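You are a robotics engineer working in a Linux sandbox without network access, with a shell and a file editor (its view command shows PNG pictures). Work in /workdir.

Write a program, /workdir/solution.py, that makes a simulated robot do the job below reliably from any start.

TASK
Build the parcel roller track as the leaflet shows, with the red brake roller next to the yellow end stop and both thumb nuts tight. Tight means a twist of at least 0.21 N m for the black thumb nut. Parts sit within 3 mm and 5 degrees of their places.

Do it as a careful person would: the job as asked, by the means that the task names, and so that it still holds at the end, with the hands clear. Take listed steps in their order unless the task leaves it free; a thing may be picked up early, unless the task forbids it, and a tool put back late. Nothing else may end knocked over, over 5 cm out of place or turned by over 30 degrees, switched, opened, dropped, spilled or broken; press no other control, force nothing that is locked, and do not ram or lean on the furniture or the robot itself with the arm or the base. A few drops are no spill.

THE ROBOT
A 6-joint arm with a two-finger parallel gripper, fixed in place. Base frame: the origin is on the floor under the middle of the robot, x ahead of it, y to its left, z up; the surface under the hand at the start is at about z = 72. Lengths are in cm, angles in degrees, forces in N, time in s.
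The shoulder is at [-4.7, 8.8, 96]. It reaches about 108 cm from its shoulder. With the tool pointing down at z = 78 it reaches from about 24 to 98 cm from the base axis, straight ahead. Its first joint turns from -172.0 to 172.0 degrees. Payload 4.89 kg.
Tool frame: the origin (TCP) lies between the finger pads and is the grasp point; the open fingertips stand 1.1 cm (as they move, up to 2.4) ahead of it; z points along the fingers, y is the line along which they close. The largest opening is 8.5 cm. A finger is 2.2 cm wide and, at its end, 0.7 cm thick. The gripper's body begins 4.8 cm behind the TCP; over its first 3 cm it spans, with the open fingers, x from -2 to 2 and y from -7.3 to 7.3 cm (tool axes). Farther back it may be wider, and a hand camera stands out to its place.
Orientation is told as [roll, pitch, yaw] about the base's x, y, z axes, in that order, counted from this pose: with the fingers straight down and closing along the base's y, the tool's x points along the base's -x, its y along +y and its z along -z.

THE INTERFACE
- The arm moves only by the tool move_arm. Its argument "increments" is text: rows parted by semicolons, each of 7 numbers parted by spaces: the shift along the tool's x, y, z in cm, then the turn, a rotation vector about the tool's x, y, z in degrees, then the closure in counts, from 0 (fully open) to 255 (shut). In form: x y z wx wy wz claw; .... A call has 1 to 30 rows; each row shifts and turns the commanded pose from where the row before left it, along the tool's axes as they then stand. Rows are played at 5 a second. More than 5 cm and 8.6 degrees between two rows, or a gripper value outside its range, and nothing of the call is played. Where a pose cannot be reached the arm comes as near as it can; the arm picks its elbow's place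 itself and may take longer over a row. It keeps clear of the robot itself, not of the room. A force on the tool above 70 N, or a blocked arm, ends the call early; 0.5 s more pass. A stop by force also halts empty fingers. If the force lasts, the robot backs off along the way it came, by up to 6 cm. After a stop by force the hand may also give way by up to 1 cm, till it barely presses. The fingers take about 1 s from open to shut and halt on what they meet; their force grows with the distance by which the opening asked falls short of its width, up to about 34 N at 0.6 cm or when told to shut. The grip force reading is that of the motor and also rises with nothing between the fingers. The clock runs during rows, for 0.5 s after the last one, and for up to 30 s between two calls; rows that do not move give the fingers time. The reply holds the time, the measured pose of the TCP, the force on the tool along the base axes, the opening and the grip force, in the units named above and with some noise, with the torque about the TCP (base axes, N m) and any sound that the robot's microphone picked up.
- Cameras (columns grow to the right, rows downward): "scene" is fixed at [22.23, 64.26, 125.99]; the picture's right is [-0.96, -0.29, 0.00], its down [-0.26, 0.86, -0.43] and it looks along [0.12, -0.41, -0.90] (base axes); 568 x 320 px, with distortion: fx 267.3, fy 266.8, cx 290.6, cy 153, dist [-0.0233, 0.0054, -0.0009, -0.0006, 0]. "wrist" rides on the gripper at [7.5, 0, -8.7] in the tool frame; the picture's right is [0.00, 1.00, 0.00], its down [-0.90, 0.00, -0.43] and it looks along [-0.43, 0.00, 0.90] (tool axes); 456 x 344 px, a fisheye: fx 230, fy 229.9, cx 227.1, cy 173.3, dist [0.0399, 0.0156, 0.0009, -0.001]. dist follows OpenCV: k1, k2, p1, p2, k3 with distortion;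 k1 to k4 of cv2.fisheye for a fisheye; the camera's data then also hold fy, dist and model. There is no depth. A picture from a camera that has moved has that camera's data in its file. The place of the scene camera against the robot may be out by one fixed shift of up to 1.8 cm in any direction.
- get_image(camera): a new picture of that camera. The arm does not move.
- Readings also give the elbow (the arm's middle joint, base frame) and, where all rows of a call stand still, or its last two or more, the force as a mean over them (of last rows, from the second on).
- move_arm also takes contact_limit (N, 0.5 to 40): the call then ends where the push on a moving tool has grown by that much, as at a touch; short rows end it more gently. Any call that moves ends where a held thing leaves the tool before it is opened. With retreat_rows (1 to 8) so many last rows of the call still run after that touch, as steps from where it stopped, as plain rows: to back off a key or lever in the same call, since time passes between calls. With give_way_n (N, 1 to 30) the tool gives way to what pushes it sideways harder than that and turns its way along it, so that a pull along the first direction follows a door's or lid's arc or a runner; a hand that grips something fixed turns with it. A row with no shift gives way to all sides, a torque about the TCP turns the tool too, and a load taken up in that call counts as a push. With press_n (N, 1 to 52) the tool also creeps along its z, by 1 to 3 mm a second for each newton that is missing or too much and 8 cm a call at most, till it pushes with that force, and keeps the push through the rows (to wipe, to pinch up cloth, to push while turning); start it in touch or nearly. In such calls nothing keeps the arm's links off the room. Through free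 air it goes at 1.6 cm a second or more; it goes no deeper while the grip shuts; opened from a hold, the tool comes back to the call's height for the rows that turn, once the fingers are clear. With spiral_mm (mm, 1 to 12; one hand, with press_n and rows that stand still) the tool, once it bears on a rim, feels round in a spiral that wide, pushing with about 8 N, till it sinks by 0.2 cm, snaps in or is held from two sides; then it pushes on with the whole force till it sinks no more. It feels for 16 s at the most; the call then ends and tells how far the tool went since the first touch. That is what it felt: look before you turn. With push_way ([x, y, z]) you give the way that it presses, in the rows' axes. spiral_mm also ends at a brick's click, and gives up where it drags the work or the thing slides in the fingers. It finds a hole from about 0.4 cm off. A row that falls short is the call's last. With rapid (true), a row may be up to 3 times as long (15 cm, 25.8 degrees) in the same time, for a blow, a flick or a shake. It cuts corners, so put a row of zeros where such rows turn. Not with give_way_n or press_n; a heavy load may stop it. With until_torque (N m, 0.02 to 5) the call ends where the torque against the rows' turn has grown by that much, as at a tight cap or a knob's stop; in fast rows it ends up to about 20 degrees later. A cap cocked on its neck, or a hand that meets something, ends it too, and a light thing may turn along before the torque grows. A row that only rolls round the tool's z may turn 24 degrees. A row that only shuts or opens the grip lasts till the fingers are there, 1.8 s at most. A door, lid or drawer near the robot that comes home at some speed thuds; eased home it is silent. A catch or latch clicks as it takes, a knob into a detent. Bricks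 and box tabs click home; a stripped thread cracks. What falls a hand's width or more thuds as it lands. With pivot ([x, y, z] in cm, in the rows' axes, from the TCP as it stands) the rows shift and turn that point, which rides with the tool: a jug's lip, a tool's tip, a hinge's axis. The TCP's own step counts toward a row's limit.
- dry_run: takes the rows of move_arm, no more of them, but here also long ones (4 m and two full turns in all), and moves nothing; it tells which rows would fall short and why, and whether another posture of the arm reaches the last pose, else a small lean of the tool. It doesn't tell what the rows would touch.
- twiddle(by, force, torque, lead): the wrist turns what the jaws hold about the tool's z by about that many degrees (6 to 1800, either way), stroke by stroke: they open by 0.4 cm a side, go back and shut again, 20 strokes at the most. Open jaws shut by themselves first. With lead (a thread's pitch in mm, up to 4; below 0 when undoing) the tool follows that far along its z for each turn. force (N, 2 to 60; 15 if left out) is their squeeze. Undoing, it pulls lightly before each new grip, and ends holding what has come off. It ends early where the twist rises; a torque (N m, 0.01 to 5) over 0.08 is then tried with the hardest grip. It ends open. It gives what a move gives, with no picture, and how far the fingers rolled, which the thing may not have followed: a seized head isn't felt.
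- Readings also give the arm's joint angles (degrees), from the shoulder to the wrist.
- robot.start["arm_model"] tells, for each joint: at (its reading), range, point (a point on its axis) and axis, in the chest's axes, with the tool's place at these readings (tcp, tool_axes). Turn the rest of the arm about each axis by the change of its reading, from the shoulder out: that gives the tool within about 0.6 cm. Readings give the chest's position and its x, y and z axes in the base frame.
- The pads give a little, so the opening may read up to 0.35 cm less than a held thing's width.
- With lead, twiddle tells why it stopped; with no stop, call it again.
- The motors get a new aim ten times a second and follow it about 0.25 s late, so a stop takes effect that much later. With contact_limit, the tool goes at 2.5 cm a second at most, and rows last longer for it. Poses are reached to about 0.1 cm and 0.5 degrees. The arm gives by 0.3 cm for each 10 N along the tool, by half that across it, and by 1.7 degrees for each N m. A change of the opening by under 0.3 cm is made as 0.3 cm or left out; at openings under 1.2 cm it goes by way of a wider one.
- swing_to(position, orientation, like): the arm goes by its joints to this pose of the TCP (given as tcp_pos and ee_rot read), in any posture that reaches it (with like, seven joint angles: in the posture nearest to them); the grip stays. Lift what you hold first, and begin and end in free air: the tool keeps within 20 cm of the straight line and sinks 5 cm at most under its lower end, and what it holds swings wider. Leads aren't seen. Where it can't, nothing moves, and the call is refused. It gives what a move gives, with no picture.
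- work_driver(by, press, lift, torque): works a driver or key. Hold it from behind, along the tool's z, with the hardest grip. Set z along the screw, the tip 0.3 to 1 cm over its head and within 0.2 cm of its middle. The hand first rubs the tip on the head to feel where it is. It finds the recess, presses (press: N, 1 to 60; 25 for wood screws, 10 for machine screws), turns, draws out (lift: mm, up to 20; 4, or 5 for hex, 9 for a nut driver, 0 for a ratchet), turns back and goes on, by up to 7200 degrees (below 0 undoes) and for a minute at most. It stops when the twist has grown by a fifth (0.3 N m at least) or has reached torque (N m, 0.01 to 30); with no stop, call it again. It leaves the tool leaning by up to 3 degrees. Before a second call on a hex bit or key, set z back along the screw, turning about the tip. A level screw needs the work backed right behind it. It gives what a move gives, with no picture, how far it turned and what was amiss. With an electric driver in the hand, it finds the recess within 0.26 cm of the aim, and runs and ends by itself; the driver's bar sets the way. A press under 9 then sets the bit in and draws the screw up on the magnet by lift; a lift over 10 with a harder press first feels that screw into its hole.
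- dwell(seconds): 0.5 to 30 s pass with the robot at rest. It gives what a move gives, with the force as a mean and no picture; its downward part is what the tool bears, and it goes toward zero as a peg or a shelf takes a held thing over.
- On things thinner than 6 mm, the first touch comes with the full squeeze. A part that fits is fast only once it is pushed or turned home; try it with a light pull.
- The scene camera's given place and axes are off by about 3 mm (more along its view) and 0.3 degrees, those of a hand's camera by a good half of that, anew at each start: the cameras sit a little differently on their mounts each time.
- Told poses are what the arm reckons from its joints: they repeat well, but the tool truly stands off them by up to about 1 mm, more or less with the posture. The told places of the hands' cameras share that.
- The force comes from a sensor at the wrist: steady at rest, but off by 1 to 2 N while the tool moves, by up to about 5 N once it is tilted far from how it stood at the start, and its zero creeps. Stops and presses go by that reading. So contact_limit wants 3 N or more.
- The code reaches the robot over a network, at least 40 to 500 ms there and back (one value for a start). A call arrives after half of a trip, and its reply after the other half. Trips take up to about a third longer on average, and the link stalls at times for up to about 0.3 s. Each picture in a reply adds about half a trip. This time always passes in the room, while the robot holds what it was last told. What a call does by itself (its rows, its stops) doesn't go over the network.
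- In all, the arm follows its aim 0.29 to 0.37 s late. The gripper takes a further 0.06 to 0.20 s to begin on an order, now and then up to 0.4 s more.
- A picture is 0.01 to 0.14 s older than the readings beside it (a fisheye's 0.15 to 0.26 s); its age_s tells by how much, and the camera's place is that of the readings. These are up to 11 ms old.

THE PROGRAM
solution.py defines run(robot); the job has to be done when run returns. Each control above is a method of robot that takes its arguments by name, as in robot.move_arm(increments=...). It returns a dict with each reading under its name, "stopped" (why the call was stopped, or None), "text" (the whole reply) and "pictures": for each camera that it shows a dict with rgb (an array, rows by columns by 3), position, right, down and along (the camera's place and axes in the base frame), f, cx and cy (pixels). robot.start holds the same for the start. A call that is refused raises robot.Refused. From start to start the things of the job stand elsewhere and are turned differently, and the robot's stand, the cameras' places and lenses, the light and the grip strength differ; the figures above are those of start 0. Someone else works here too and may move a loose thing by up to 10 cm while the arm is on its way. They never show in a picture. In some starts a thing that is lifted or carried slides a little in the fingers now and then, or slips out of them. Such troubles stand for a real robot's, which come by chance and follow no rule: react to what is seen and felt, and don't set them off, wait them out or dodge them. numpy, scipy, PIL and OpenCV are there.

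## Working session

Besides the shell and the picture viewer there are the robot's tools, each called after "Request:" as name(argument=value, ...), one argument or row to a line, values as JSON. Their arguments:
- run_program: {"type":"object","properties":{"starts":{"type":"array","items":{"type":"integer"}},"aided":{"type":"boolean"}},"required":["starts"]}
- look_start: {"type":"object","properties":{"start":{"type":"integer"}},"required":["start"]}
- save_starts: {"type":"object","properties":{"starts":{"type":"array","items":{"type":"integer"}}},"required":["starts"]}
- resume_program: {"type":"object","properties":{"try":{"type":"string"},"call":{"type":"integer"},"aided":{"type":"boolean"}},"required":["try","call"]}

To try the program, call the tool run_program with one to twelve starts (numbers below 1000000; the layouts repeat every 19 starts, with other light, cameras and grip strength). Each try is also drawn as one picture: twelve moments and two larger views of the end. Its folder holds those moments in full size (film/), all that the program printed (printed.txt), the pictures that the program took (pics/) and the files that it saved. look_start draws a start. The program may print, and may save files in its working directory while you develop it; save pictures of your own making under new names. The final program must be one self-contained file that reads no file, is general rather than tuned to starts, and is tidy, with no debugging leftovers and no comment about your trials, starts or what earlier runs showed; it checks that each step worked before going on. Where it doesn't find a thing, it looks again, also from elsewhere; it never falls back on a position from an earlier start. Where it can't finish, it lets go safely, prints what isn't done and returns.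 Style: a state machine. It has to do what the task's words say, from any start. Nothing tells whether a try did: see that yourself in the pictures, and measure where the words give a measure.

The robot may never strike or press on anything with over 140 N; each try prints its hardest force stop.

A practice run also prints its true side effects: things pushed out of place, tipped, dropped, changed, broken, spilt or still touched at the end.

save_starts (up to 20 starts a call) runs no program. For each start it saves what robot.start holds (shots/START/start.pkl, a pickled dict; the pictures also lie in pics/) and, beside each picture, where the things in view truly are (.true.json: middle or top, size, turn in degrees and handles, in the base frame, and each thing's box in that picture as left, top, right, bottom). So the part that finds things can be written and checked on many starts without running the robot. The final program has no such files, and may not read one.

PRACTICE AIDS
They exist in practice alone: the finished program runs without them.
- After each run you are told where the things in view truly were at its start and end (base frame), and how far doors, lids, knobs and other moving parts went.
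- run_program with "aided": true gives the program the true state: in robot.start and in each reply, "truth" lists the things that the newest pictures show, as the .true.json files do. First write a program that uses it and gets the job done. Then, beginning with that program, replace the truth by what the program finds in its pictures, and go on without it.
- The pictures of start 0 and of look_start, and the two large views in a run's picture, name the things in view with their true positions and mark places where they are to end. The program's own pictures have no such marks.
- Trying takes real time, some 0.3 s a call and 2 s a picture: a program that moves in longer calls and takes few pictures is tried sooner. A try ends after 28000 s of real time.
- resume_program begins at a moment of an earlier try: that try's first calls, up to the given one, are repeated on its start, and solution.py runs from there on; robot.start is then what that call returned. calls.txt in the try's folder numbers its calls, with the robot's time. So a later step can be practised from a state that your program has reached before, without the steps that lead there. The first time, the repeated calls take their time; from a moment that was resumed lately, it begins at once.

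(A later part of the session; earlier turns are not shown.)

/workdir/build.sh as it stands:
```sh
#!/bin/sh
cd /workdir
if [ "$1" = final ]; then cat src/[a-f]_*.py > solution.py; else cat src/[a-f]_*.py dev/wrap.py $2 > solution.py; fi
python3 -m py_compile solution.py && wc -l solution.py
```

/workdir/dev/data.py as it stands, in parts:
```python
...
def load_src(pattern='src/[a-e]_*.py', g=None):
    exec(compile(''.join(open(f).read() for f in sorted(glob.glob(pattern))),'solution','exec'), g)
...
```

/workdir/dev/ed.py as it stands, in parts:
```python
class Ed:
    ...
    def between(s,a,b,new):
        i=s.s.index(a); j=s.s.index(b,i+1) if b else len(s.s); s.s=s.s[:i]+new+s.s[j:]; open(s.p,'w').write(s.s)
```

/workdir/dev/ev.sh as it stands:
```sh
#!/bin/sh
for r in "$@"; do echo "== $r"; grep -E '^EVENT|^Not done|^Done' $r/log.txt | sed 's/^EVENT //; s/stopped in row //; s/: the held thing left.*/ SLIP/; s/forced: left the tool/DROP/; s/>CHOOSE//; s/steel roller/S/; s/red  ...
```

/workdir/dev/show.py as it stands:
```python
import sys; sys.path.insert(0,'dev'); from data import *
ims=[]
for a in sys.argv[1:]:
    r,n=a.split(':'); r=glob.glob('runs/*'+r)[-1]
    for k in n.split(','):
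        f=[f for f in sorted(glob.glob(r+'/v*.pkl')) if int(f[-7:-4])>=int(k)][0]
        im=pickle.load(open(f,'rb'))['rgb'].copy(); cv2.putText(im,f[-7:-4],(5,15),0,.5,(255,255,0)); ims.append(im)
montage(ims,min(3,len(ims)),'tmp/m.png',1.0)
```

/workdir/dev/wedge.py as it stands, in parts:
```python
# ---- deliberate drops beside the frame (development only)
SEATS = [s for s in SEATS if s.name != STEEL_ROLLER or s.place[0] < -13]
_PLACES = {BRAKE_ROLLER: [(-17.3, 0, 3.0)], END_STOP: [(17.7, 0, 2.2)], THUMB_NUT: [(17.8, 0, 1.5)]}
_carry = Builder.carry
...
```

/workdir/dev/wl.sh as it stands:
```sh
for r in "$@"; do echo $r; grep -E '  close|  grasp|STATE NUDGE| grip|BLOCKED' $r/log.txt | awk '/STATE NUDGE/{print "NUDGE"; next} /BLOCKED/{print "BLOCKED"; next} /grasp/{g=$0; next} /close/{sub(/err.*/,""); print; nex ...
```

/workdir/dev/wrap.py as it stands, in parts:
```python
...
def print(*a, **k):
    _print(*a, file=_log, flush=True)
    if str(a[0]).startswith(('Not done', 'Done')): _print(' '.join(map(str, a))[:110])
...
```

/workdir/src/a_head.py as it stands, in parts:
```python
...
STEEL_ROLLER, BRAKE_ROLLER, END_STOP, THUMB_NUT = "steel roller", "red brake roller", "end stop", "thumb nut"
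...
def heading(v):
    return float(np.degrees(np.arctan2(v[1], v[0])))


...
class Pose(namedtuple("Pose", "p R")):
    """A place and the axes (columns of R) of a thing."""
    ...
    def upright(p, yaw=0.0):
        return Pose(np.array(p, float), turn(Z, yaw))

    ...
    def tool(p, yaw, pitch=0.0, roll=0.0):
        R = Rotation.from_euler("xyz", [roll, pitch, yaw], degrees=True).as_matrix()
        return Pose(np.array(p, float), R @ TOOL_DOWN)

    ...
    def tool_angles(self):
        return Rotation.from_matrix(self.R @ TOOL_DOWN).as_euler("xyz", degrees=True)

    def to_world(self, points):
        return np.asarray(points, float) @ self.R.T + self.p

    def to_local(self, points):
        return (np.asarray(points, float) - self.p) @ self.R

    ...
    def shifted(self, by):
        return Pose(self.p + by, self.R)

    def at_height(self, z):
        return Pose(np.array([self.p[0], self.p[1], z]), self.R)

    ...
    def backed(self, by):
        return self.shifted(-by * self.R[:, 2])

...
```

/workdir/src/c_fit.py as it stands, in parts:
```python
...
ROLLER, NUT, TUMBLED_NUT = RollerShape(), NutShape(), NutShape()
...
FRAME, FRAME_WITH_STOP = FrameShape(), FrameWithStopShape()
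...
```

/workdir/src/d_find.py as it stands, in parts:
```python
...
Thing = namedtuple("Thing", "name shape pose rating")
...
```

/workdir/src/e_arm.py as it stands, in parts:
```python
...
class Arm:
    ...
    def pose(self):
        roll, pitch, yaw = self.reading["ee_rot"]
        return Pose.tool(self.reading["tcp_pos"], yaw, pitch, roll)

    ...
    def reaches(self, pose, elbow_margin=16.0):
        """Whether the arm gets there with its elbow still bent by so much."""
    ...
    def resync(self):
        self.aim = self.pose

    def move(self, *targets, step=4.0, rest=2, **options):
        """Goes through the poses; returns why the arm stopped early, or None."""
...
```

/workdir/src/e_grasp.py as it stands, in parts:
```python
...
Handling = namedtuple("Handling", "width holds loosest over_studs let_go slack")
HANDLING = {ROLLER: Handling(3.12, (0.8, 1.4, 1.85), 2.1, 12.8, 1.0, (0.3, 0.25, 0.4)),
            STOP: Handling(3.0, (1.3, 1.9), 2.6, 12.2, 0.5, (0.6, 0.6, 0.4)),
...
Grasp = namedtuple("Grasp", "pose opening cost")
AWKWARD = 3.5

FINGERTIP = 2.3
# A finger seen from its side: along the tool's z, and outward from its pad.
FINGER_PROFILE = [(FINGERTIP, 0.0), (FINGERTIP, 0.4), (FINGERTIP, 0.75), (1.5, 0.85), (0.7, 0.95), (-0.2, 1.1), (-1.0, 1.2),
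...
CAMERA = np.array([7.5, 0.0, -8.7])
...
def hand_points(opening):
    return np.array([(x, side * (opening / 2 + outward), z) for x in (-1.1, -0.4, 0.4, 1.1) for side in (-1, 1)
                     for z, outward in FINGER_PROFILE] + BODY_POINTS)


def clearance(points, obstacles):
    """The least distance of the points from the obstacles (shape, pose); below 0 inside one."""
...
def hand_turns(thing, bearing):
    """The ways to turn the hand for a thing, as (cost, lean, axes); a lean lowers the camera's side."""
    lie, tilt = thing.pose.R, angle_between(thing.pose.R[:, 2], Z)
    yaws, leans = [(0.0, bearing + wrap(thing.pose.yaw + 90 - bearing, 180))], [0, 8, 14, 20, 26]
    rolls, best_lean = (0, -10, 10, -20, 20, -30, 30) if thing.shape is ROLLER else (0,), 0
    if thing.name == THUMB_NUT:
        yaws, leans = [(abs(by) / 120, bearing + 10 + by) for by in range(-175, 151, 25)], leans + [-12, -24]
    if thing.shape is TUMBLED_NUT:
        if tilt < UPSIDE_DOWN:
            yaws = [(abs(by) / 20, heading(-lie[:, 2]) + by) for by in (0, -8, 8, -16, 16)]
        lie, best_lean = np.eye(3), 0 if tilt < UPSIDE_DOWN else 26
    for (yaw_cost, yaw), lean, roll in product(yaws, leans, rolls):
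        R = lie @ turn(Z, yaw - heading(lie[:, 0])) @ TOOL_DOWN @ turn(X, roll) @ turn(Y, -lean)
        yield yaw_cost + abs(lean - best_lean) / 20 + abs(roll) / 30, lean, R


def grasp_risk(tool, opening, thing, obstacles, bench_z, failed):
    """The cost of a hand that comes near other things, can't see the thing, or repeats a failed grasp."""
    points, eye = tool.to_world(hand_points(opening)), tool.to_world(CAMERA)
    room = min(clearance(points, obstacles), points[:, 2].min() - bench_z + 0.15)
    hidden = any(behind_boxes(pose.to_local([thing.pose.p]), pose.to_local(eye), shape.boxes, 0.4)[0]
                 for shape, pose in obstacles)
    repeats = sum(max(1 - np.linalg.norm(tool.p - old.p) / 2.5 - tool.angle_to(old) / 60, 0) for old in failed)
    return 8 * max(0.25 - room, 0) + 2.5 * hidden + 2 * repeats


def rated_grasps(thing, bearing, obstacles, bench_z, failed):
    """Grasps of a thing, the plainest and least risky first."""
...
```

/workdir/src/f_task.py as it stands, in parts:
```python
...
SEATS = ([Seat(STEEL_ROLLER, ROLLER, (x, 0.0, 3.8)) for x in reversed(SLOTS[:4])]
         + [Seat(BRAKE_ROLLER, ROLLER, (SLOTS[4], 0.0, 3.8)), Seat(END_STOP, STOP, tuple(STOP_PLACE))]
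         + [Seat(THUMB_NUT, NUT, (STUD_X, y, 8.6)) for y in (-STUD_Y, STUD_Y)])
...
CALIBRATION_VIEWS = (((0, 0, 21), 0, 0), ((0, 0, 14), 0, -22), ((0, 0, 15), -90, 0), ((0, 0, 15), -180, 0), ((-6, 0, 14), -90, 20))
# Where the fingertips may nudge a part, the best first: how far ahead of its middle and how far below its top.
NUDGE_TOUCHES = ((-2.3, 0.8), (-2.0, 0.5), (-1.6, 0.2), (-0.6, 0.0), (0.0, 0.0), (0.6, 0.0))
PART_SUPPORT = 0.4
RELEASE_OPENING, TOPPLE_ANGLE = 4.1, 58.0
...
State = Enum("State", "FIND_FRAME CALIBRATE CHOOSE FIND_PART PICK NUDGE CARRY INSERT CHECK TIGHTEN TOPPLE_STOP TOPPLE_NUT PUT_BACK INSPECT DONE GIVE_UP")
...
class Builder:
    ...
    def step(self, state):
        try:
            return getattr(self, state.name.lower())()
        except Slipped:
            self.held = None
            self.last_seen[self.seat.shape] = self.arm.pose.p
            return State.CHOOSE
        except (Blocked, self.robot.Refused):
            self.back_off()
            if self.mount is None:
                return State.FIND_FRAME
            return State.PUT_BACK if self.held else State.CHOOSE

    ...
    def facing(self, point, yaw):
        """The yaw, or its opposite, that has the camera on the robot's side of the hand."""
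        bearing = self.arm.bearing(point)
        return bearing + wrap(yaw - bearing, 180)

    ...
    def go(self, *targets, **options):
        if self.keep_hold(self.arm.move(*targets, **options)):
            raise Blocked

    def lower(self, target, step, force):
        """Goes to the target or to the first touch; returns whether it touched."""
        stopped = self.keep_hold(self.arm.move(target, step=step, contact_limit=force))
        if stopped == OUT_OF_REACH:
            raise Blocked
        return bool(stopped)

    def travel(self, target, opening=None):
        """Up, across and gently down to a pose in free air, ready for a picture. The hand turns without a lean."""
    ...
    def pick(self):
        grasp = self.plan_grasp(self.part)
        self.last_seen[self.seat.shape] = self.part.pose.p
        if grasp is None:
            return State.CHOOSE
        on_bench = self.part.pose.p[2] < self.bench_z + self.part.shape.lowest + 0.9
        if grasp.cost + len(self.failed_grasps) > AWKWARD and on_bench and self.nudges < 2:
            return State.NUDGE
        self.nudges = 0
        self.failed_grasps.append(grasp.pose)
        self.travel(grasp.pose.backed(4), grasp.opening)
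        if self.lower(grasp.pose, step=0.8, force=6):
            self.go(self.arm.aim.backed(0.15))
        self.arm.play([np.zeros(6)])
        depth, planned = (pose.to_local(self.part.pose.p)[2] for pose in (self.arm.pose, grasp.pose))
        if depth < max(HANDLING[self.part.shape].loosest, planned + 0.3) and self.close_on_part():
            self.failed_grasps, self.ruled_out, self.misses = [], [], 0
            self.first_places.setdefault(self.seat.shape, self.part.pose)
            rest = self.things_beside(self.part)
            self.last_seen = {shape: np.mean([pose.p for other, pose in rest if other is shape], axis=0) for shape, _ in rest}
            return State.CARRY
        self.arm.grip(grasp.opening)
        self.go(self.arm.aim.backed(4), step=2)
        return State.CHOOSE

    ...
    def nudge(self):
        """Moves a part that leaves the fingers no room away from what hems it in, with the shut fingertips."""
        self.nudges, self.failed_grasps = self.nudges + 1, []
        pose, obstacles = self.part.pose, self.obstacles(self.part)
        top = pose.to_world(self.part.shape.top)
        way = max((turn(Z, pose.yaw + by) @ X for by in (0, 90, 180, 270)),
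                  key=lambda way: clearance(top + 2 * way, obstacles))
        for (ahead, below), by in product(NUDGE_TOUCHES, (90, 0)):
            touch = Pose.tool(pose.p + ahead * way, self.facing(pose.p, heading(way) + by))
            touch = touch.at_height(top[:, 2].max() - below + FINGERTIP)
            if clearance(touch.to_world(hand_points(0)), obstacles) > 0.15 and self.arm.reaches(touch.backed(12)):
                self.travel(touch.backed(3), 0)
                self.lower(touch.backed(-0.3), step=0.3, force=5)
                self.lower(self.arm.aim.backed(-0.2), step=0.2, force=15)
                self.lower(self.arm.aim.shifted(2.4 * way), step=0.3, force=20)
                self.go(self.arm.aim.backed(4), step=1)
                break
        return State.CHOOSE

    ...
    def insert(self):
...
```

```bash
cd /workdir && sh dev/wl.sh runs/024_start111 runs/024_start105; grep -A9 'STATE PICK red' runs/024_start111/log.txt | tail -32 | cut -c1-190 | grep -v STATE | head -14;  grep -A9 'STATE NUDGE' runs/024_start105/log.txt | tail -10 | cut -c1-190
```

```text
runs/024_start111
 close red b 0.69 [-17.49 0.03 1.66] y2 t0 | close red b 0.71 [-17.5 0.05 1.62] y2 t0 |NUDGE| close red b 0.55 [-16.55 0.06 1.66] y1 t0 |NUDGE| close red b 0.80 [-16.97 0.07 1.66] y1 t0 | close red b 0.82 [-16.97 0.08 1.68] y1 t0 |NUDGE| close red b 0.79 [-17.41 0.06 1.69] y1 t0 | close red b 0.75 [-17.41 0.07 1.67] y1 t0 |NUDGE| close red b 0.84 [-16.6 0.11 1.68] y1 t0 |NUDGE| close red b 0.85 [-17.99 0.11 1.58] y1 t0 | close red b 0.83 [-18.01 0.06 1.62] y1 t0 | close red b 0.80 [-17.99 0.1 1.58] y1 t0 |NUDGE|
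runs/024_start105
 close red b 0.52 [-16.56 -0.07 1.62] y-0 t0 |NUDGE| close red b 0.72 [-17.38 -0.07 1.59] y-1 t0 |NUDGE| close red b 0.85 [-1.787e+01 -1.000e-02 1.590e+00] y-5 t0 | close red b 0.80 [-17.87 -0.02 1.55] y-5 t0 | close red b 0.80 [-17.87 -0.02 1.59] y-5 t0 |NUDGE| close red b 0.77 [-17.35 -0.07 1.56] y-5 t0 | close red b 0.79 [-17.34 -0.04 1.54] y-5 t0 |NUDGE| close red b 0.67 [-16.96 -0.09 1.59] y-4 t0 |NUDGE| close red b 0.86 [-16.95 -0.09 1.65] y-4 t0 | close red b 0.73 [-16.94 -0.1 1.62] y-4 t0 |NUDGE| close red b 0.80 [-16.86 -0.1 1.62] y-3 t0 |NUDGE|
  grasp (array([-0.  , -0.  ,  1.85]), array([-20.,  -0.,  90.]), 4.6, 1.7)
   [192] move t=445.4 [23.62, 68.16, 79.01] [-20.0, -0.6, 90.0] F[0.2, 0.22, 0.1] T[0.04, 0.02, -0.06] w4.61 {'contact_limit': 12} 
   [193] move t=448.0 [24.8, 68.16, 75.91] [-19.9, -0.6, 90.0] F[0.0, 0.1, 1.1] T[-0.01, -0.01, -0.04] w4.61 {'contact_limit': 6} ["stopped in row 6: the force on the tool changed by as much
   [194] move t=449.6 [24.78, 68.13, 76.01] [-20.0, -0.6, 90.0] F[0.12, 0.08, -0.11] T[0.02, 0.0, -0.05] w4.61  
   [195] move t=450.8 [24.78, 68.13, 76.01] [-20.0, -0.6, 90.0] F[0.18, 0.05, -0.12] T[0.02, 0.01, -0.05] w4.61  
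   [196] move t=451.9 [24.78, 68.13, 76.01] [-20.0, -0.6, 90.0] F[0.17, 0.03, -0.12] T[0.04, 0.0, -0.04] w4.61  
   [197] move t=453.7 [23.34, 68.1, 79.81] [-20.0, -0.6, 90.0] F[0.58, 0.37, -0.32] T[-0.04, 0.05, -0.06] w4.61  
EVENT PICK>CHOOSE red brake roller 
--
  grasp (array([-2.6 ,  0.  ,  1.85]), array([-20.,   0.,  90.]), 4.6, 2.4)
   [206] move t=475.8 [23.57, 65.54, 79.1] [-20.2, -0.1, 89.6] F[0.38, 0.4, 0.06] T[-0.03, 0.05, -0.06] w4.61 {'contact_limit': 12} 
   [207] move t=478.5 [24.71, 65.55, 75.92] [-20.2, -0.1, 89.6] F[0.7, -0.3, 0.6] T[-0.01, 0.08, -0.05] w4.61 {'contact_limit': 6} ["stopped in row 6: the force on the tool changed by as muc
   [208] move t=480.1 [24.7, 65.6, 76.0] [-20.2, -0.1, 89.6] F[0.48, 0.11, -0.09] T[0.04, 0.03, -0.04] w4.61  
   [209] move t=481.2 [24.7, 65.6, 76.0] [-20.2, -0.1, 89.6] F[0.53, 0.14, -0.13] T[0.02, 0.05, -0.05] w4.61  
STATE NUDGE red brake roller (7.6, 0.0, 3.8)
   [221] move t=419.0 [16.42, 50.18, 86.91] [-30.2, -6.8, 95.9] F[-0.6, -0.4, 0.8] T[0.03, 0.0, 0.0] w3.93  
   [222] move t=420.9 [22.39, 51.83, 86.91] [0.2, 0.2, 91.8] F[0.0, 0.4, 0.0] T[-0.07, 0.0, -0.02] w0.0  
   [223] move t=424.8 [22.43, 51.86, 80.35] [0.1, 0.2, 91.8] F[0.22, -0.06, 0.38] T[-0.01, 0.04, -0.01] w0.0 {'contact_limit': 12} 
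   [224] move t=427.9 [22.48, 51.82, 77.43] [0.1, 0.2, 91.8] F[-0.2, -0.4, 0.6] T[0.0, -0.07, -0.02] w0.0 {'contact_limit': 5} ["stopped in row 12: the force on the tool changed by as much a
   [225] move t=429.1 [22.49, 51.81, 77.42] [0.1, 0.1, 91.8] F[-0.31, -1.17, 4.88] T[-0.04, 0.0, -0.03] w0.0 {'contact_limit': 15} 
   [226] move t=431.8 [20.24, 51.76, 77.52] [-0.3, 0.0, 91.6] F[3.9, -2.87, 7.88] T[0.0, -0.03, -0.1] w0.0 {'contact_limit': 20} 
   [227] move t=433.9 [20.08, 51.77, 81.21] [0.1, 0.2, 91.8] F[0.02, -0.25, -0.59] T[0.01, 0.0, -0.03] w0.0  
EVENT NUDGE>CHOOSE red brake roller 
STATE CHOOSE red brake roller (7.6, 0.0, 3.8)
```

```bash
cd /workdir && cat > tmp/e1.py <<'EOF'
import sys; sys.path.insert(0,'dev'); from ed import Ed
f=Ed('src/f_task.py')
f.between('        for (ahead, below), by in product(NUDGE','        return State.CHOOSE','''        for ahead, by in product((-0.6, -0.2, 0.2, 0.6), (90, 0)):
            touch = Pose.tool(pose.p + ahead * way, self.facing(pose.p, heading(way) + by))
            touch = touch.at_height(top[:, 2].max() + FINGERTIP)
            if clearance(touch.to_world(hand_points(0)), obstacles) > 0.15 and self.arm.reaches(touch.backed(12)):
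                self.travel(touch.backed(2), 0)
                if self.lower(touch.backed(-0.8), step=0.3, force=5):
                    self.arm.move(self.arm.aim.shifted(2.4 * way), step=0.3, press_n=6)
                    self.arm.resync()
                self.go(self.arm.aim.backed(4), step=1)
                break
''')
f.between("# Where the fingertips may nudge","PART_SUPPORT","")
f.rep("grasp.cost + len(self.failed_grasps) > AWKWARD","grasp.cost + len(self.failed_grasps) / 2 > AWKWARD")
g=Ed('src/e_grasp.py')
g.rep("(0.8, 1.4, 1.85)","(0.8, 1.4, 1.85, 2.3)")
g.rep("    room = min(clearance(points, obstacles), points[:, 2].min() - bench_z + 0.15)\n","""    floor = bench_z + CRADLE_BOARD * (abs(tool.R[2, 1]) > 0.1)
    room = min(clearance(points, obstacles), points[:, 2].min() - floor + 0.15)
""")
g.rep("AWKWARD = 3.5\n","AWKWARD = 3.5\n# A hand that leans sideways keeps its lower fingertip over the height of the cradle's board.\nCRADLE_BOARD = 0.8\n")
g.rep("(0, -10, 10, -20, 20, -30, 30)","(0, -8, 8, -14, 14, -20, 20)")
EOF
python3 tmp/e1.py && cat > tmp/g2.py <<'EOF'
import sys; sys.path.insert(0,'dev'); from data import *
load_src(g=globals())
F=Pose.upright([0,0,72]); obs=[(FRAME,F),(ROLLER,F@Pose.upright([-13.2,0,3.8]))]
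for x in (-16.6,-17.0,-17.3,-17.6,-18,-18.5,-19,-20,-21):
    t=Thing(BRAKE_ROLLER,ROLLER,Pose.upright([x,0,73.6]),1); t0=time.time()
    g=next(rated_grasps(t,90,obs,72,[])); print(x,g.pose.to_local(t.pose.p).round(1),g.pose.tool_angles().round(0),g.opening,'cost %.1f'%g.cost,'%.1f s'%(time.time()-t0))
EOF
OMP_NUM_THREADS=1 python3 tmp/g2.py; ./build.sh dev dev/wedge.py
```

```text
-16.6 [-0.  -0.   1.9] [20.  0. 90.] 4.6 cost 7.8 0.6 s
-17.0 [-0.  -0.   2.3] [-20.   0.  90.] 3.9 cost 5.8 0.6 s
-17.3 [-0.  -0.   2.3] [-20.   0.  90.] 3.9 cost 4.3 0.6 s
-17.6 [0.  0.  2.3] [-14.   0.  90.] 3.9 cost 2.3 0.2 s
-18 [0.  0.  2.3] [-14.   0.  90.] 4.6 cost 2.3 0.2 s
-18.5 [0.  0.  2.3] [-8.  0. 90.] 4.6 cost 1.8 0.1 s
-19 [0.  0.  2.3] [-8.  0. 90.] 4.6 cost 1.8 0.1 s
-20 [0.  0.  2.3] [-8.  0. 90.] 4.6 cost 1.8 0.1 s
-21 [0.  0.  0.8] [ 0.  0. 90.] 4.6 cost 0.0 0.0 s
1721 solution.py
```

Request:
run_program(
  starts=[111,109,105],
  aided=true,
)

```text
start 111: the program ran to its end; ended at 471 s after 217 calls; force stops 0; side effects: none; picture: runs/025_start111/film.png
truly, at the start (base frame, cm): roller track frame middle [43.6, 67.8, 76.8], turned -1.0 degrees; steel track roller middle [-1.3, 67.5, 74.8], turned 1.0 degrees; steel track roller middle [9.9, 67.7, 74.8], turned 1.0 degrees; steel track roller middle [15.5, 67.7, 74.8], turned 1.0 degrees; steel track roller middle [21.1, 67.8, 74.8], turned 1.0 degrees; red brake roller middle [4.3, 67.6, 74.8], turned 1.0 degrees; yellow end stop middle [66.5, 66.5, 73.8], turned 3.0 degrees; black thumb nut middle [73.7, 63.0, 73.2], turned -87.0 degrees; black thumb nut middle [73.2, 70.9, 73.2], turned -87.0 degrees; roller cradle middle [9.9, 67.7, 73.8], turned 1.0 degrees
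truly, at the end (base frame, cm): roller track frame middle [43.6, 67.8, 76.8], turned -1.0 degrees; steel track roller middle [-1.3, 67.5, 74.8], turned 1.0 degrees; steel track roller middle [9.9, 67.7, 74.8], turned 1.0 degrees; steel track roller middle [15.5, 67.7, 74.8], turned 1.0 degrees; steel track roller middle [30.4, 68.0, 75.8], turned -1.0 degrees; red brake roller middle [51.2, 67.6, 75.8], turned -1.0 degrees; yellow end stop middle [57.5, 67.6, 78.4], turned -1.0 degrees; black thumb nut middle [57.6, 72.5, 81.3], turned -45.0 degrees; black thumb nut middle [57.4, 62.5, 81.3], turned -137.0 degrees; roller track leaflet middle [53.7, 90.3, 85.3], turned 3.0 degrees; roller cradle middle [9.9, 67.7, 73.8], turned 1.0 degrees; end stop tray middle [69.6, 67.3, 72.4], turned 3.0 degrees
Done: the track is built and both thumb nuts are tight.

start 109: the program ran to its end; ended at 1506 s after 600 calls; force stops 0; side effects: none; picture: runs/025_start109/film.png
truly, at the start (base frame, cm): roller track frame middle [38.7, 61.8, 76.8], turned 4.0 degrees; steel track roller middle [-6.6, 57.1, 74.8], turned 1.0 degrees; steel track roller middle [4.6, 57.2, 74.8], turned 1.0 degrees; steel track roller middle [10.2, 57.2, 74.8], turned 1.0 degrees; steel track roller middle [15.8, 57.3, 74.8], turned 1.0 degrees; red brake roller middle [-1.0, 57.1, 74.8], turned 1.0 degrees; yellow end stop middle [63.6, 62.5, 73.8], turned -1.0 degrees; black thumb nut middle [70.6, 58.5, 73.2], turned -91.0 degrees; black thumb nut middle [70.6, 66.5, 73.2], turned -91.0 degrees; roller cradle middle [4.6, 57.2, 73.8], turned 1.0 degrees
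truly, at the end (base frame, cm): roller track frame middle [38.6, 61.8, 76.8], turned 4.0 degrees; steel track roller middle [-6.6, 57.1, 74.8], turned 1.0 degrees; steel track roller middle [4.6, 57.2, 74.8], turned 1.0 degrees; steel track roller middle [10.2, 57.2, 74.8], turned 1.0 degrees; steel track roller middle [25.5, 60.7, 75.8], turned 4.0 degrees; red brake roller middle [46.2, 62.4, 75.8], turned 4.0 degrees; yellow end stop middle [52.4, 62.8, 78.4], turned 4.0 degrees; black thumb nut middle [52.9, 57.8, 81.3], turned -41.0 degrees; roller cradle middle [4.6, 57.2, 73.8], turned 1.0 degrees
Not done: 1 x thumb nut to fit

start 105: the program ran to its end; ended at 631 s after 354 calls; force stops 0; side effects: none; picture: runs/025_start105/film.png
truly, at the start (base frame, cm): roller track frame middle [38.6, 53.4, 76.8], turned 5.0 degrees; steel track roller middle [-5.9, 52.7, 74.8], turned 0.0 degrees; steel track roller middle [5.3, 52.6, 74.8], turned 0.0 degrees; steel track roller middle [10.9, 52.5, 74.8], turned 0.0 degrees; steel track roller middle [16.5, 52.5, 74.8], turned 0.0 degrees; red brake roller middle [-0.3, 52.6, 74.8], turned 0.0 degrees; yellow end stop middle [62.8, 55.3, 73.8], turned 4.0 degrees; black thumb nut middle [70.0, 51.7, 73.2], turned -86.0 degrees; black thumb nut middle [69.5, 59.7, 73.2], turned -86.0 degrees; roller cradle middle [5.3, 52.6, 73.8], turned 0.0 degrees
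truly, at the end (base frame, cm): roller track frame middle [38.6, 53.4, 76.8], turned 5.0 degrees; steel track roller middle [-6.0, 52.7, 74.8], turned 0.0 degrees; steel track roller middle [5.2, 52.6, 74.8], turned 0.0 degrees; steel track roller middle [10.8, 52.5, 74.8], turned 0.0 degrees; steel track roller middle [25.4, 52.4, 75.8], turned -175.0 degrees; red brake roller middle [46.1, 54.1, 75.8], turned 5.0 degrees; yellow end stop middle [55.0, 54.6, 73.4], turned 5.0 degrees; black thumb nut middle [70.1, 51.7, 73.2], turned -86.0 degrees; black thumb nut middle [69.6, 59.7, 73.2], turned -86.0 degrees; end stop tray middle [66.3, 55.5, 72.4], turned 4.0 degrees; red tape gun middle [83.6, 55.3, 74.9], turned 92.0 degrees; roller track leaflet middle [41.3, 87.9, 85.3], turned 13.0 degrees; new waybill label middle [96.5, 49.5, 79.5], turned 0.0 degrees; label feeder middle [96.5, 52.1, 75.7], turned 0.0 degrees
Not done: 1 x end stop to fit, 2 x thumb nut to fit
```

```bash
cd /workdir && sh dev/ev.sh runs/025*; sh dev/wl.sh runs/025*
```

```text
== runs/025_start105
CARRY R |PICK>NUDGE R |NUDGE R |PICK>NUDGE R |NUDGE R |PICK R |PICK>NUDGE R |NUDGE R |PICK>NUDGE R |NUDGE R |CARRY stop |PICK stop |PICK>NUDGE stop |NUDGE stop |PICK stop |PICK>NUDGE stop |NUDGE stop |PICK stop |PICK>NUDGE stop |NUDGE stop |PICK stop |PICK>NUDGE stop |NUDGE stop |PICK stop |PICK>NUDGE stop |NUDGE stop |PICK stop |CHOOSE>GIVE_UP stop |Not done: 1 x stop to fit, 2 x nut to fit|
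== runs/025_start109
CARRY R |PICK>NUDGE R |NUDGE R |PICK>NUDGE R |NUDGE R |BLOCKED|PICK R |PICK>NUDGE R |NUDGE R |PICK>NUDGE R |NUDGE R |CARRY stop |PICK stop |PICK>NUDGE stop |NUDGE stop |PICK stop |PICK>NUDGE stop |NUDGE stop |INSERT>CARRY stop |CARRY nut |4 unconf|FIND_PART nut |8 unconf|FIND_PART nut |11 unconf|FIND_PART nut |no grip 0.53 0.0|PICK nut |12 unconf|FIND_PART nut |CHOOSE>GIVE_UP nut |Not done: 1 x nut to fit|
== runs/025_start111
CARRY R |CARRY stop |unconf|CARRY nut |Done|
runs/025_start105
 close red b 0.56 [-16.58 -0.07 1.64] y0 t0 |NUDGE| close red b 0.50 [-16.53 -0.07 1.61] y-0 t0 |NUDGE| close red b 0.49 [-16.5 -0.05 1.61] y-0 t0 | close red b 0.54 [-16.49 -0.07 1.6 ] y-0 t0 |NUDGE| close red b 0.78 [-17.39 -0.07 1.63] y-1 t0 |NUDGE| close red b 0.80 [-17.89 -0.02 1.55] y-5 t1 | grasp (([-0. , -0. , 2.3]), ([-14., -1., 90.]), 3.9, (2.5))| grip 0.95 3.15| close end s 0.94 [24.33 -0.21 1.75] y-1 t0 | grasp (([-0. , -0. , 1.3]), ([-0., -0., 94.]), 4.6, 0.0)| grip 0.98 3.0| close end s 0.67 [16.49 -0.18 1.32] y-0 t1 | close end s 0.68 [16.5 -0.2 1.32] y-0 t1 |NUDGE| close end s 0.68 [16.49 -0.21 1.36] y-0 t1 | close end s 0.68 [16.48 -0.21 1.36] y-0 t1 |NUDGE| close end s 0.68 [16.5 -0.2 1.35] y0 t0 | close end s 0.68 [16.49 -0.2 1.34] y-0 t0 |NUDGE| close end s 0.67 [16.48 -0.21 1.37] y-0 t1 | close end s 0.68 [16.49 -0.21 1.35] y0 t1 |NUDGE| close end s 0.68 [16.49 -0.2 1.36] y-0 t0 | close end s 0.68 [16.49 -0.19 1.3 ] y-0 t1 |NUDGE| close end s 0.67 [16.49 -0.21 1.35] y-0 t1 |
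runs/025_start109
 close red b 0.84 [-17.02 -0.06 1.64] y-2 t0 |NUDGE| close red b 0.61 [-18.53 0.05 1.22] y-3 t3 |NUDGE| close red b 0.56 [-16.58 -0.05 1.61] y-1 t0 |BLOCKED| close red b 0.53 [-16.6 -0.08 1.63] y-1 t0 |NUDGE| close red b 0.56 [-1.849e+01 1.000e-02 1.160e+00] y-2 t4 |NUDGE| close red b 0.73 [-1.846e+01 1.000e-02 1.510e+00] y-3 t0 | grasp (([-1.3, 0. , 2.3]), ([-8., -0., 92.]), 4.6, (2.3))| grip 0.90 3.2| close end s 0.93 [24.93 -1.19 1.82] y-5 t1 | grasp (([-0. , 0. , 1.3]), ([-1., 0., 89.]), 4.6, 0.0)| grip 0.89 3.0| close end s 0.91 [16.96 0.04 1.41] y-3 t0 | close end s 0.91 [16.95 0.04 1.38] y-3 t1 |NUDGE| close end s 0.94 [19.34 -0.06 1.39] y-5 t0 | close end s 0.94 [19.35 -0.06 1.36] y-5 t0 |NUDGE| close end s 0.94 [21.6 -0.17 1.4 ] y3 t1 | grasp (([0. , 0. , 1.9]), ([ 1., 0., 97.]), 3.9, 0.9)| grip 0.89 3.0| close thumb 0.82 [33.35 -5.42 1.24] y-4 t1 | grasp (([ 0. , -0. , 1.75]), ([ 1., -0., 43.]), 4.6, 0.0)| grip 0.76 2.87| close thumb 0.85 [33.86 2.71 1.3 ] y-4 t2 | grasp (([-0. , -0. , 1.91]), ([ 0., -10., 47.]), 4.6, 0.4)| grip 0.81 2.81| close thumb 0.36 [-1.01 29.27 6.41] y-4 t0 | grasp (([ 0. , -0. , 2.03]), ([ -0., -14., 74.]), 4.6, 0.7)|EVENT no grip 0.53 0.0|
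runs/025_start111
 close red b 0.74 [-1.812e+01 1.000e-02 1.590e+00] y1 t0 | grasp (([-0. , -0. , 2.3]), ([-8., 0., 90.]), 4.6, (2.3))| grip 0.82 3.17| close end s 0.94 [22.92 -0.89 1.86] y5 t1 | grasp (([ 0. , -0. , 1.3]), ([-1., 0., 94.]), 4.6, 0.0)| grip 0.97 3.01| close end s 0.95 [19.25 -0.3 2.21] y4 t15 | grasp (([-0. , 0. , 2.18]), ([ 15., -13., 90.]), 4.6, 1.3)| grip 0.96 3.01| close thumb 0.79 [29.35 3.63 1.22] y1 t1 | grasp (([-0. , 0. , 2.15]), ([ 0., -21., 49.]), 4.6, 1.0)| grip 0.82 2.82| close thumb 0.78 [19.2 -0.53 1.29] y1 t1 | grasp (([0. , 0. , 1.75]), ([ -0., -1., 176.]), 4.6, 1.0)| grip 0.70 2.82| close thumb 0.83 [29.56 -3.88 1.3 ] y1 t1 | grasp (([-0. , 0. , 1.91]), ([ 0., -9., 45.]), 4.6, 0.4)| grip 0.75 2.85|
```

```bash
cd /workdir && grep -A7 'STATE NUDGE red' runs/025_start105/log.txt | head -8 | cut -c1-150; grep -A1 'STATE PICK end' runs/025_start105/log.txt runs/025_start109/log.txt -h | grep grasp | sed -n '2,4p;14,18p'; grep -n -A22 'EVENT CARRY>CHOOSE thumb' runs/025_start109/log.txt | cut -c1-120; grep -n 'pic FIND_PART thumb' runs/025_start109/log.txt | sed -n 4,12p
```

```text
STATE NUDGE red brake roller (7.6, 0.0, 3.8)
   [75] move t=132.7 [25.79, 52.26, 86.91] [19.9, -0.3, 94.9] F[0.6, 0.1, -1.7] T[-0.05, 0.18, -0.01] w4.64  
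   [76] move t=134.6 [22.68, 51.95, 86.97] [0.2, -0.3, 95.0] F[0.6, 0.0, -0.6] T[0.0, 0.1, 0.0] w0.0  
   [77] move t=138.9 [22.7, 52.0, 79.46] [0.2, -0.3, 95.0] F[0.09, 0.58, 0.22] T[-0.09, 0.03, -0.01] w0.0 {'contact_limit': 12} 
   [78] move t=141.3 [22.69, 51.96, 77.46] [0.3, -0.3, 95.0] F[0.3, 0.5, 0.4] T[-0.07, 0.04, -0.01] w0.0 {'contact_limit': 5} ["stopped in row 9: the 
   [79] move t=144.2 [20.34, 51.74, 77.61] [-0.1, -0.3, 94.8] F[3.04, -2.4, 7.16] T[0.03, 0.02, -0.06] w0.0 {'press_n': 6} 
   [80] move t=146.2 [20.23, 51.72, 81.38] [-0.1, -0.3, 94.8] F[0.08, 0.13, -0.31] T[-0.01, 0.02, -0.02] w0.0  
EVENT NUDGE>CHOOSE red brake roller 
  grasp (array([ 0. , -0. ,  1.9]), array([ 0., -0., 95.]), 4.6, np.float64(3.1))
  grasp (array([ 2.6, -0. ,  1.9]), array([ 1.,  0., 95.]), 4.6, np.float64(3.8))
  grasp (array([ 0. , -0. ,  1.9]), array([ 1., -0., 95.]), 4.6, np.float64(3.5))
  grasp (array([0. , 0. , 1.9]), array([ 0.,  0., 91.]), 4.6, np.float64(3.5))
  grasp (array([ 2.6, -0. ,  1.9]), array([ 0.,  0., 91.]), 4.6, np.float64(4.1))
  grasp (array([-0. ,  0. ,  1.9]), array([-0.,  0., 89.]), 4.6, np.float64(3.1))
  grasp (array([-2.6,  0. ,  1.9]), array([-0., -0., 89.]), 4.6, np.float64(3.5))
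  grasp (array([0. , 0. , 1.9]), array([ 1.,  0., 97.]), 3.9, 0.9)
560:EVENT CARRY>CHOOSE thumb nut 
561-STATE CHOOSE thumb nut (13.9, -5.0, 8.6)
562-STATE FIND_PART thumb nut (13.9, -5.0, 8.6)
563-   [297] move t=569.4 [58.55, 63.29, 86.98] [0.3, -0.2, 94.4] F[1.1, 0.2, -0.8] T[-0.03, 0.14, 0.03] w0.0  
564-   [298] move t=571.3 [64.01, 64.64, 92.01] [-0.2, -0.3, 94.4] F[0.53, -0.43, 0.2] T[0.1, 0.02, 0.03] w8.48  
565-   [299] pic FIND_PART thumb nut
566-   [300] move t=573.6 [51.04, 63.62, 91.98] [-0.2, -0.3, 94.4] F[0.88, -0.26, -0.55] T[0.04, 0.19, 0.03] w8.48  
567-   [301] pic FIND_PART thumb nut
568-  track 0.72 -1.00 [38.69 61.74 72.01] 4.41
569-  FOUND 
570-      thumb 0.89 [33.93  2.73  1.22] y-4 t1 err[ 0.1 -0.   0. ] tilt0 
571-      thumb 0.51 [16.71 -0.37  4.86] y88 t53 err[ 1.  -0.8  3.4] tilt143
572-  grasp (array([ 0.  , -0.  ,  2.07]), array([   0.,  -26., -180.]), 4.6, np.float64(3.2))
573-   [302] move t=587.6 [58.45, 62.66, 87.02] [-0.4, -25.6, -179.3] F[0.2, 0.2, -0.9] T[0.0, 0.06, 0.05] w4.59  
574-   [303] move t=590.4 [58.43, 62.64, 83.29] [-0.3, -25.7, -179.4] F[0.17, -0.23, -0.35] T[0.05, 0.01, 0.02] w4.59 {'
575-   [304] pic FIND_PART thumb nut
576-EVENT unconfirmed thumb 0.27 [16.68  0.3   3.52] y-84 t91 err[ 0.9 -0.2  2. ] tilt143
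577-  grasp (array([ 0.  , -0.  ,  1.91]), array([-0., -9., 47.]), 4.6, 0.4)
578-   [305] move t=592.1 [58.46, 62.67, 87.02] [-0.3, -25.6, -179.4] F[0.2, -0.4, -1.1] T[0.06, 0.08, 0.0] w4.59  
579-   [306] move t=597.4 [71.48, 66.3, 87.1] [-0.2, -9.4, 47.0] F[0.2, -0.4, -0.7] T[0.09, 0.01, 0.01] w4.59  
580-   [307] move t=601.5 [71.52, 66.27, 80.14] [-0.2, -9.5, 47.1] F[1.06, 0.17, 0.25] T[0.01, 0.15, 0.04] w4.59 {'conta
581-   [308] pic FIND_PART thumb nut
582-  close thumb 0.85 [33.86  2.71  1.3 ] y-4 t2 err[ 0.  -0.   0.1] tilt0
565:   [299] pic FIND_PART thumb nut
567:   [301] pic FIND_PART thumb nut
575:   [304] pic FIND_PART thumb nut
581:   [308] pic FIND_PART thumb nut
616:   [324] pic FIND_PART thumb nut
618:   [326] pic FIND_PART thumb nut
628:   [329] pic FIND_PART thumb nut
634:   [333] pic FIND_PART thumb nut
638:   [336] pic FIND_PART thumb nut
```

```bash
cd /workdir && python3 dev/show.py 025_start109:299,304,324
```

```text
(no output)
```

View /workdir/tmp/m.png

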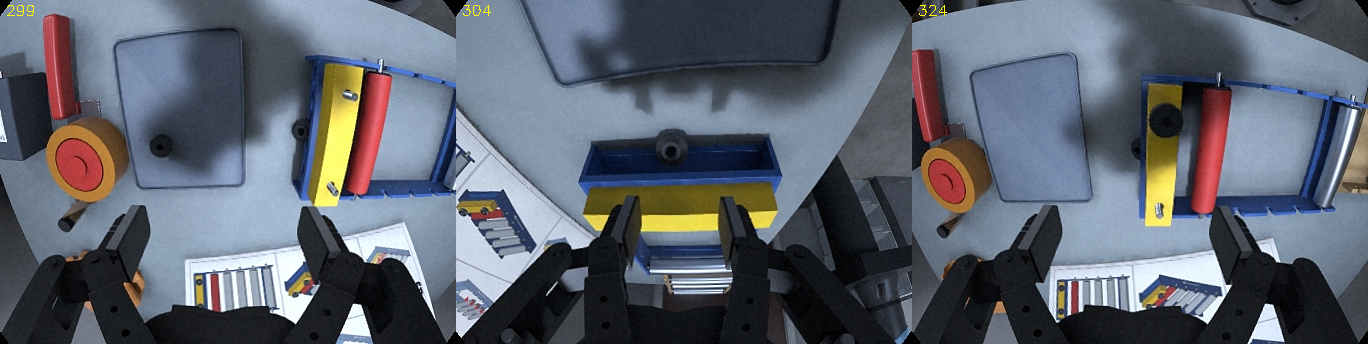

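```bash
cd /workdir && cat > tmp/e1.py <<'EOF'
import sys; sys.path.insert(0,'dev'); from ed import Ed
f=Ed('src/f_task.py')
f.rep("product((-0.6, -0.2, 0.2, 0.6), (90, 0))","product((-0.6, -0.2, 0.2, 0.6, 1.0), (90, 0))")
f.rep("                    self.arm.move(self.arm.aim.shifted(2.4 * way), step=0.3, press_n=6)\n",
"""                    there_and_ease_off = [self.arm.aim.shifted(length * way) for length in (2.7, 2.2)]
                    self.arm.move(*there_and_ease_off, step=0.3, press_n=6)
""")
g=Ed('src/e_grasp.py')
g.rep("""    points, eye = tool.to_world(hand_points(opening)), tool.to_world(CAMERA)
""","""    hand, eye = hand_points(opening), tool.to_world(CAMERA)
    points = np.vstack([tool.backed(by).to_world(hand) for by in (0, 0.4)])
""")
w=Ed('dev/wedge.py'); w.rep(", THUMB_NUT: [(17.8, 0, 1.5)]","")
w.rep("SEATS = [s for s in SEATS if s.name != STEEL_ROLLER or s.place[0] < -13]","SEATS = [s for s in SEATS if s.shape is not NUT and (s.name != STEEL_ROLLER or s.place[0] < -13)]")
EOF
python3 tmp/e1.py; OMP_NUM_THREADS=1 python3 tmp/g2.py;  ./build.sh dev dev/wedge.py
```

```text
-16.6 [-0.  -0.   1.9] [20.  0. 90.] 4.6 cost 8.5 1.2 s
-17.0 [-0.  -0.   2.3] [-20.   0.  90.] 3.9 cost 6.1 1.2 s
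-17.3 [-0.  -0.   2.3] [-20.   0.  90.] 3.9 cost 4.3 1.2 s
-17.6 [0.  0.  2.3] [-14.   0.  90.] 3.9 cost 2.3 0.4 s
-18 [0.  0.  2.3] [-14.   0.  90.] 4.6 cost 2.3 0.4 s
-18.5 [0.  0.  2.3] [-8.  0. 90.] 4.6 cost 1.8 0.2 s
-19 [0.  0.  2.3] [-8.  0. 90.] 4.6 cost 1.8 0.2 s
-20 [0.  0.  2.3] [-8.  0. 90.] 4.6 cost 1.8 0.2 s
-21 [0.  0.  0.8] [ 0.  0. 90.] 4.6 cost 0.0 0.0 s
1723 solution.py
```

Request:
run_program(
  starts=[105,109,113],
  aided=true,
)

```text
start 105: the program ran to its end; ended at 372 s after 200 calls; force stops 0; side effects: none; picture: runs/026_start105/film.png
truly, at the start (base frame, cm): roller track frame middle [38.6, 53.4, 76.8], turned 5.0 degrees; steel track roller middle [-5.9, 52.7, 74.8], turned 0.0 degrees; steel track roller middle [5.3, 52.6, 74.8], turned 0.0 degrees; steel track roller middle [10.9, 52.5, 74.8], turned 0.0 degrees; steel track roller middle [16.5, 52.5, 74.8], turned 0.0 degrees; red brake roller middle [-0.3, 52.6, 74.8], turned 0.0 degrees; yellow end stop middle [62.8, 55.3, 73.8], turned 4.0 degrees; black thumb nut middle [70.0, 51.7, 73.2], turned -86.0 degrees; black thumb nut middle [69.5, 59.7, 73.2], turned -86.0 degrees; roller cradle middle [5.3, 52.6, 73.8], turned 0.0 degrees
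truly, at the end (base frame, cm): roller track frame middle [38.5, 53.4, 76.8], turned 5.0 degrees; steel track roller middle [-5.9, 52.7, 74.8], turned 0.0 degrees; steel track roller middle [5.3, 52.6, 74.8], turned 0.0 degrees; steel track roller middle [10.9, 52.5, 74.8], turned 0.0 degrees; steel track roller middle [25.4, 52.5, 75.8], turned 5.0 degrees; red brake roller middle [46.1, 53.9, 75.8], turned 5.0 degrees; yellow end stop middle [52.5, 54.6, 78.4], turned 5.0 degrees; black thumb nut middle [71.9, 51.9, 73.2], turned -86.0 degrees; black thumb nut middle [71.3, 59.9, 73.2], turned -86.0 degrees; roller cradle middle [5.3, 52.6, 73.8], turned 0.0 degrees; roller track leaflet middle [41.3, 87.9, 85.3], turned 13.0 degrees; end stop tray middle [68.2, 55.7, 72.4], turned 4.0 degrees
Done: the track is built and both thumb nuts are tight.

start 109: the program ran to its end; ended at 302 s after 163 calls; force stops 0; side effects: none; picture: runs/026_start109/film.png
truly, at the start (base frame, cm): roller track frame middle [38.7, 61.8, 76.8], turned 4.0 degrees; steel track roller middle [-6.6, 57.1, 74.8], turned 1.0 degrees; steel track roller middle [4.6, 57.2, 74.8], turned 1.0 degrees; steel track roller middle [10.2, 57.2, 74.8], turned 1.0 degrees; steel track roller middle [15.8, 57.3, 74.8], turned 1.0 degrees; red brake roller middle [-1.0, 57.1, 74.8], turned 1.0 degrees; yellow end stop middle [63.6, 62.5, 73.8], turned -1.0 degrees; black thumb nut middle [70.6, 58.5, 73.2], turned -91.0 degrees; black thumb nut middle [70.6, 66.5, 73.2], turned -91.0 degrees; roller cradle middle [4.6, 57.2, 73.8], turned 1.0 degrees
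truly, at the end (base frame, cm): roller track frame middle [38.6, 61.8, 76.8], turned 4.0 degrees; steel track roller middle [-6.6, 57.1, 74.8], turned 1.0 degrees; steel track roller middle [4.6, 57.2, 74.8], turned 1.0 degrees; steel track roller middle [10.2, 57.2, 74.8], turned 1.0 degrees; steel track roller middle [25.5, 60.8, 75.8], turned 4.0 degrees; red brake roller middle [46.2, 62.5, 75.8], turned 4.0 degrees; yellow end stop middle [52.5, 62.9, 78.4], turned 4.0 degrees; black thumb nut middle [71.6, 58.4, 73.2], turned -89.0 degrees; black thumb nut middle [71.6, 66.6, 73.2], turned -91.0 degrees; roller cradle middle [4.6, 57.2, 73.8], turned 1.0 degrees; roller track leaflet middle [46.8, 92.7, 85.3], turned 14.0 degrees; end stop tray middle [69.7, 62.5, 72.4], turned 3.0 degrees
Done: the track is built and both thumb nuts are tight.

start 113: the program ran to its end; ended at 999 s after 405 calls; force stops 0; side effects: none; picture: runs/026_start113/film.png
truly, at the start (base frame, cm): roller track frame middle [38.9, 55.6, 76.8], turned -8.0 degrees; steel track roller middle [-5.3, 56.7, 74.8], turned 2.0 degrees; steel track roller middle [5.9, 57.1, 74.8], turned 2.0 degrees; steel track roller middle [11.5, 57.3, 74.8], turned 2.0 degrees; steel track roller middle [17.1, 57.5, 74.8], turned 2.0 degrees; red brake roller middle [0.3, 56.9, 74.8], turned 2.0 degrees; yellow end stop middle [62.1, 61.7, 73.8], turned -1.0 degrees; black thumb nut middle [69.1, 57.6, 73.2], turned -91.0 degrees; black thumb nut middle [69.1, 65.6, 73.2], turned -91.0 degrees
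truly, at the end (base frame, cm): roller track frame middle [38.9, 55.6, 76.8], turned -8.0 degrees; steel track roller middle [-5.4, 56.7, 74.8], turned 2.0 degrees; steel track roller middle [5.8, 57.1, 74.8], turned 2.0 degrees; steel track roller middle [11.4, 57.3, 74.8], turned 2.0 degrees; steel track roller middle [25.8, 57.4, 75.8], turned -8.0 degrees; red brake roller middle [46.4, 54.5, 75.8], turned -8.0 degrees; yellow end stop middle [52.6, 53.6, 78.4], turned -8.0 degrees; black thumb nut middle [68.6, 55.4, 73.7], turned -100.0 degrees; black thumb nut middle [69.8, 62.9, 74.0], turned -91.0 degrees; roller track leaflet middle [41.6, 86.6, 85.3], turned -3.0 degrees; roller cradle middle [5.8, 57.1, 73.8], turned 2.0 degrees; end stop tray middle [63.0, 60.3, 75.0], turned -8.0 degrees
Done: the track is built and both thumb nuts are tight.
```

```bash
cd /workdir && sh dev/ev.sh runs/026*; sh dev/wl.sh runs/026*
```

```text
== runs/026_start105
CARRY R |PICK>NUDGE R |NUDGE R |PICK>NUDGE R |NUDGE R |CARRY stop |PICK>NUDGE stop |NUDGE stop |PICK>NUDGE stop |NUDGE stop |Done|
== runs/026_start109
CARRY R |CARRY stop |PICK>NUDGE stop |NUDGE stop |PICK>NUDGE stop |NUDGE stop |Done|
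== runs/026_start113
CARRY R |PICK>NUDGE R |NUDGE R |PICK>NUDGE R |NUDGE R |PICK R |PICK>NUDGE R |NUDGE R |PICK>NUDGE R |NUDGE R |CARRY R 15 SLIP|CARRY stop |PICK>NUDGE stop |NUDGE stop |PICK>NUDGE stop |NUDGE stop |unconf|PICK stop |PICK>NUDGE stop |NUDGE stop |BLOCKED|PICK stop |PICK>NUDGE stop |NUDGE stop |PICK>NUDGE stop |NUDGE stop |Done|
runs/026_start105
 close red b 0.57 [-16.57 0.02 1.62] y0 t0 |NUDGE| close red b 0.53 [-1.657e+01 1.000e-02 1.640e+00] y-1 t0 |NUDGE| close red b 0.80 [-17.35 0. 1.58] y-1 t0 | grasp (([-0. , -0. , 2.46]), ([-14., -8., 95.]), 3.9, (4.2))| grip 0.91 3.15| close end s 0.94 [24.34 -0.2 1.73] y-1 t0 | grasp (([-0. , -0. , 1.3]), ([-0., -0., 94.]), 4.6, 0.0)| grip 0.94 3.0| close end s 0.67 [16.49 -0.05 1.37] y0 t0 |NUDGE| close end s 0.94 [1.782e+01 1.000e-02 1.360e+00] y2 t1 |NUDGE| close end s 0.94 [20.02 0.14 1.35] y-1 t0 | grasp (([-0. , 0. , 1.3]), ([-0., 0., 94.]), 4.6, (4.5))| grip 0.92 3.0|
runs/026_start109
 close red b 0.81 [-17.92 -0.02 1.57] y-1 t0 | grasp (([-0. , -0. , 2.3]), ([-14., -0., 94.]), 3.9, 2.3)| grip 0.92 3.14| close end s 0.94 [24.93 -1.18 1.78] y-5 t0 | grasp (([ 0. , -0. , 1.3]), ([-0., -0., 89.]), 4.6, 0.0)| grip 0.94 3.0| close end s 0.86 [16.88 0.24 1.37] y-3 t1 |NUDGE| close end s 0.93 [19.12 0.09 1.37] y-3 t1 |NUDGE| close end s 0.93 [ 2.138e+01 -1.000e-02 1.410e+00] y-1 t1 | grasp (([0. , 0. , 1.9]), ([-1., 0., 93.]), 3.9, (1.5))| grip 0.95 3.0|
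runs/026_start113
 close red b 0.66 [-16.94 -0.45 2.02] y-4 t3 |NUDGE| close red b 0.77 [-17.26 -0.4 2.04] y-1 t3 |NUDGE| close red b 0.74 [-16.74 -0.31 1.76] y2 t1 | close red b 0.71 [-16.77 -0.31 1.68] y2 t1 |NUDGE| close red b 0.74 [-17.08 -0.29 1.65] y5 t0 |NUDGE| close red b 0.78 [-16.98 -0.26 1.62] y4 t0 | grasp (([4. , 0. , 2.3]), ([-20., 0., 86.]), 3.9, (5.6))| grip 0.91 3.02| close red b 0.64 [3.74 0.26 5.11] y-8 t9 | grasp (([ 0. , -0. , 0.8]), ([-0., -9., 74.]), 4.6, 0.0)| grip 0.90 3.17| close end s 0.94 [22.18 9.21 1.81] y7 t0 | grasp (([ 0. , -0. , 1.3]), ([ 0., -0., 89.]), 4.6, 0.0)| grip 0.93 2.99| close end s 0.51 [17.03 -0.08 1.84] y5 t21 |NUDGE| close TIPPED 0.92 [17.05 -0.05 1.97] y2 t25 |NUDGE| close TIPPED 0.43 [17.32 -0.02 1.79] y0 t2 | close TIPPED 0.49 [17.27 -0. 1.77] y4 t3 |NUDGE| close end s 0.88 [17.86 -0.06 1.31] y1 t3 |BLOCKED| close end s 0.94 [17.86 -0.06 1.3 ] y1 t4 |NUDGE| close end s 0.94 [19.86 0.06 1.4 ] y9 t1 |NUDGE| close end s 0.94 [21.89 0.46 1.38] y13 t0 | grasp (([ 0. , -0. , 1.3]), ([-0., -0., 95.]), 3.9, (0.6))| grip 0.89 3.28|
```

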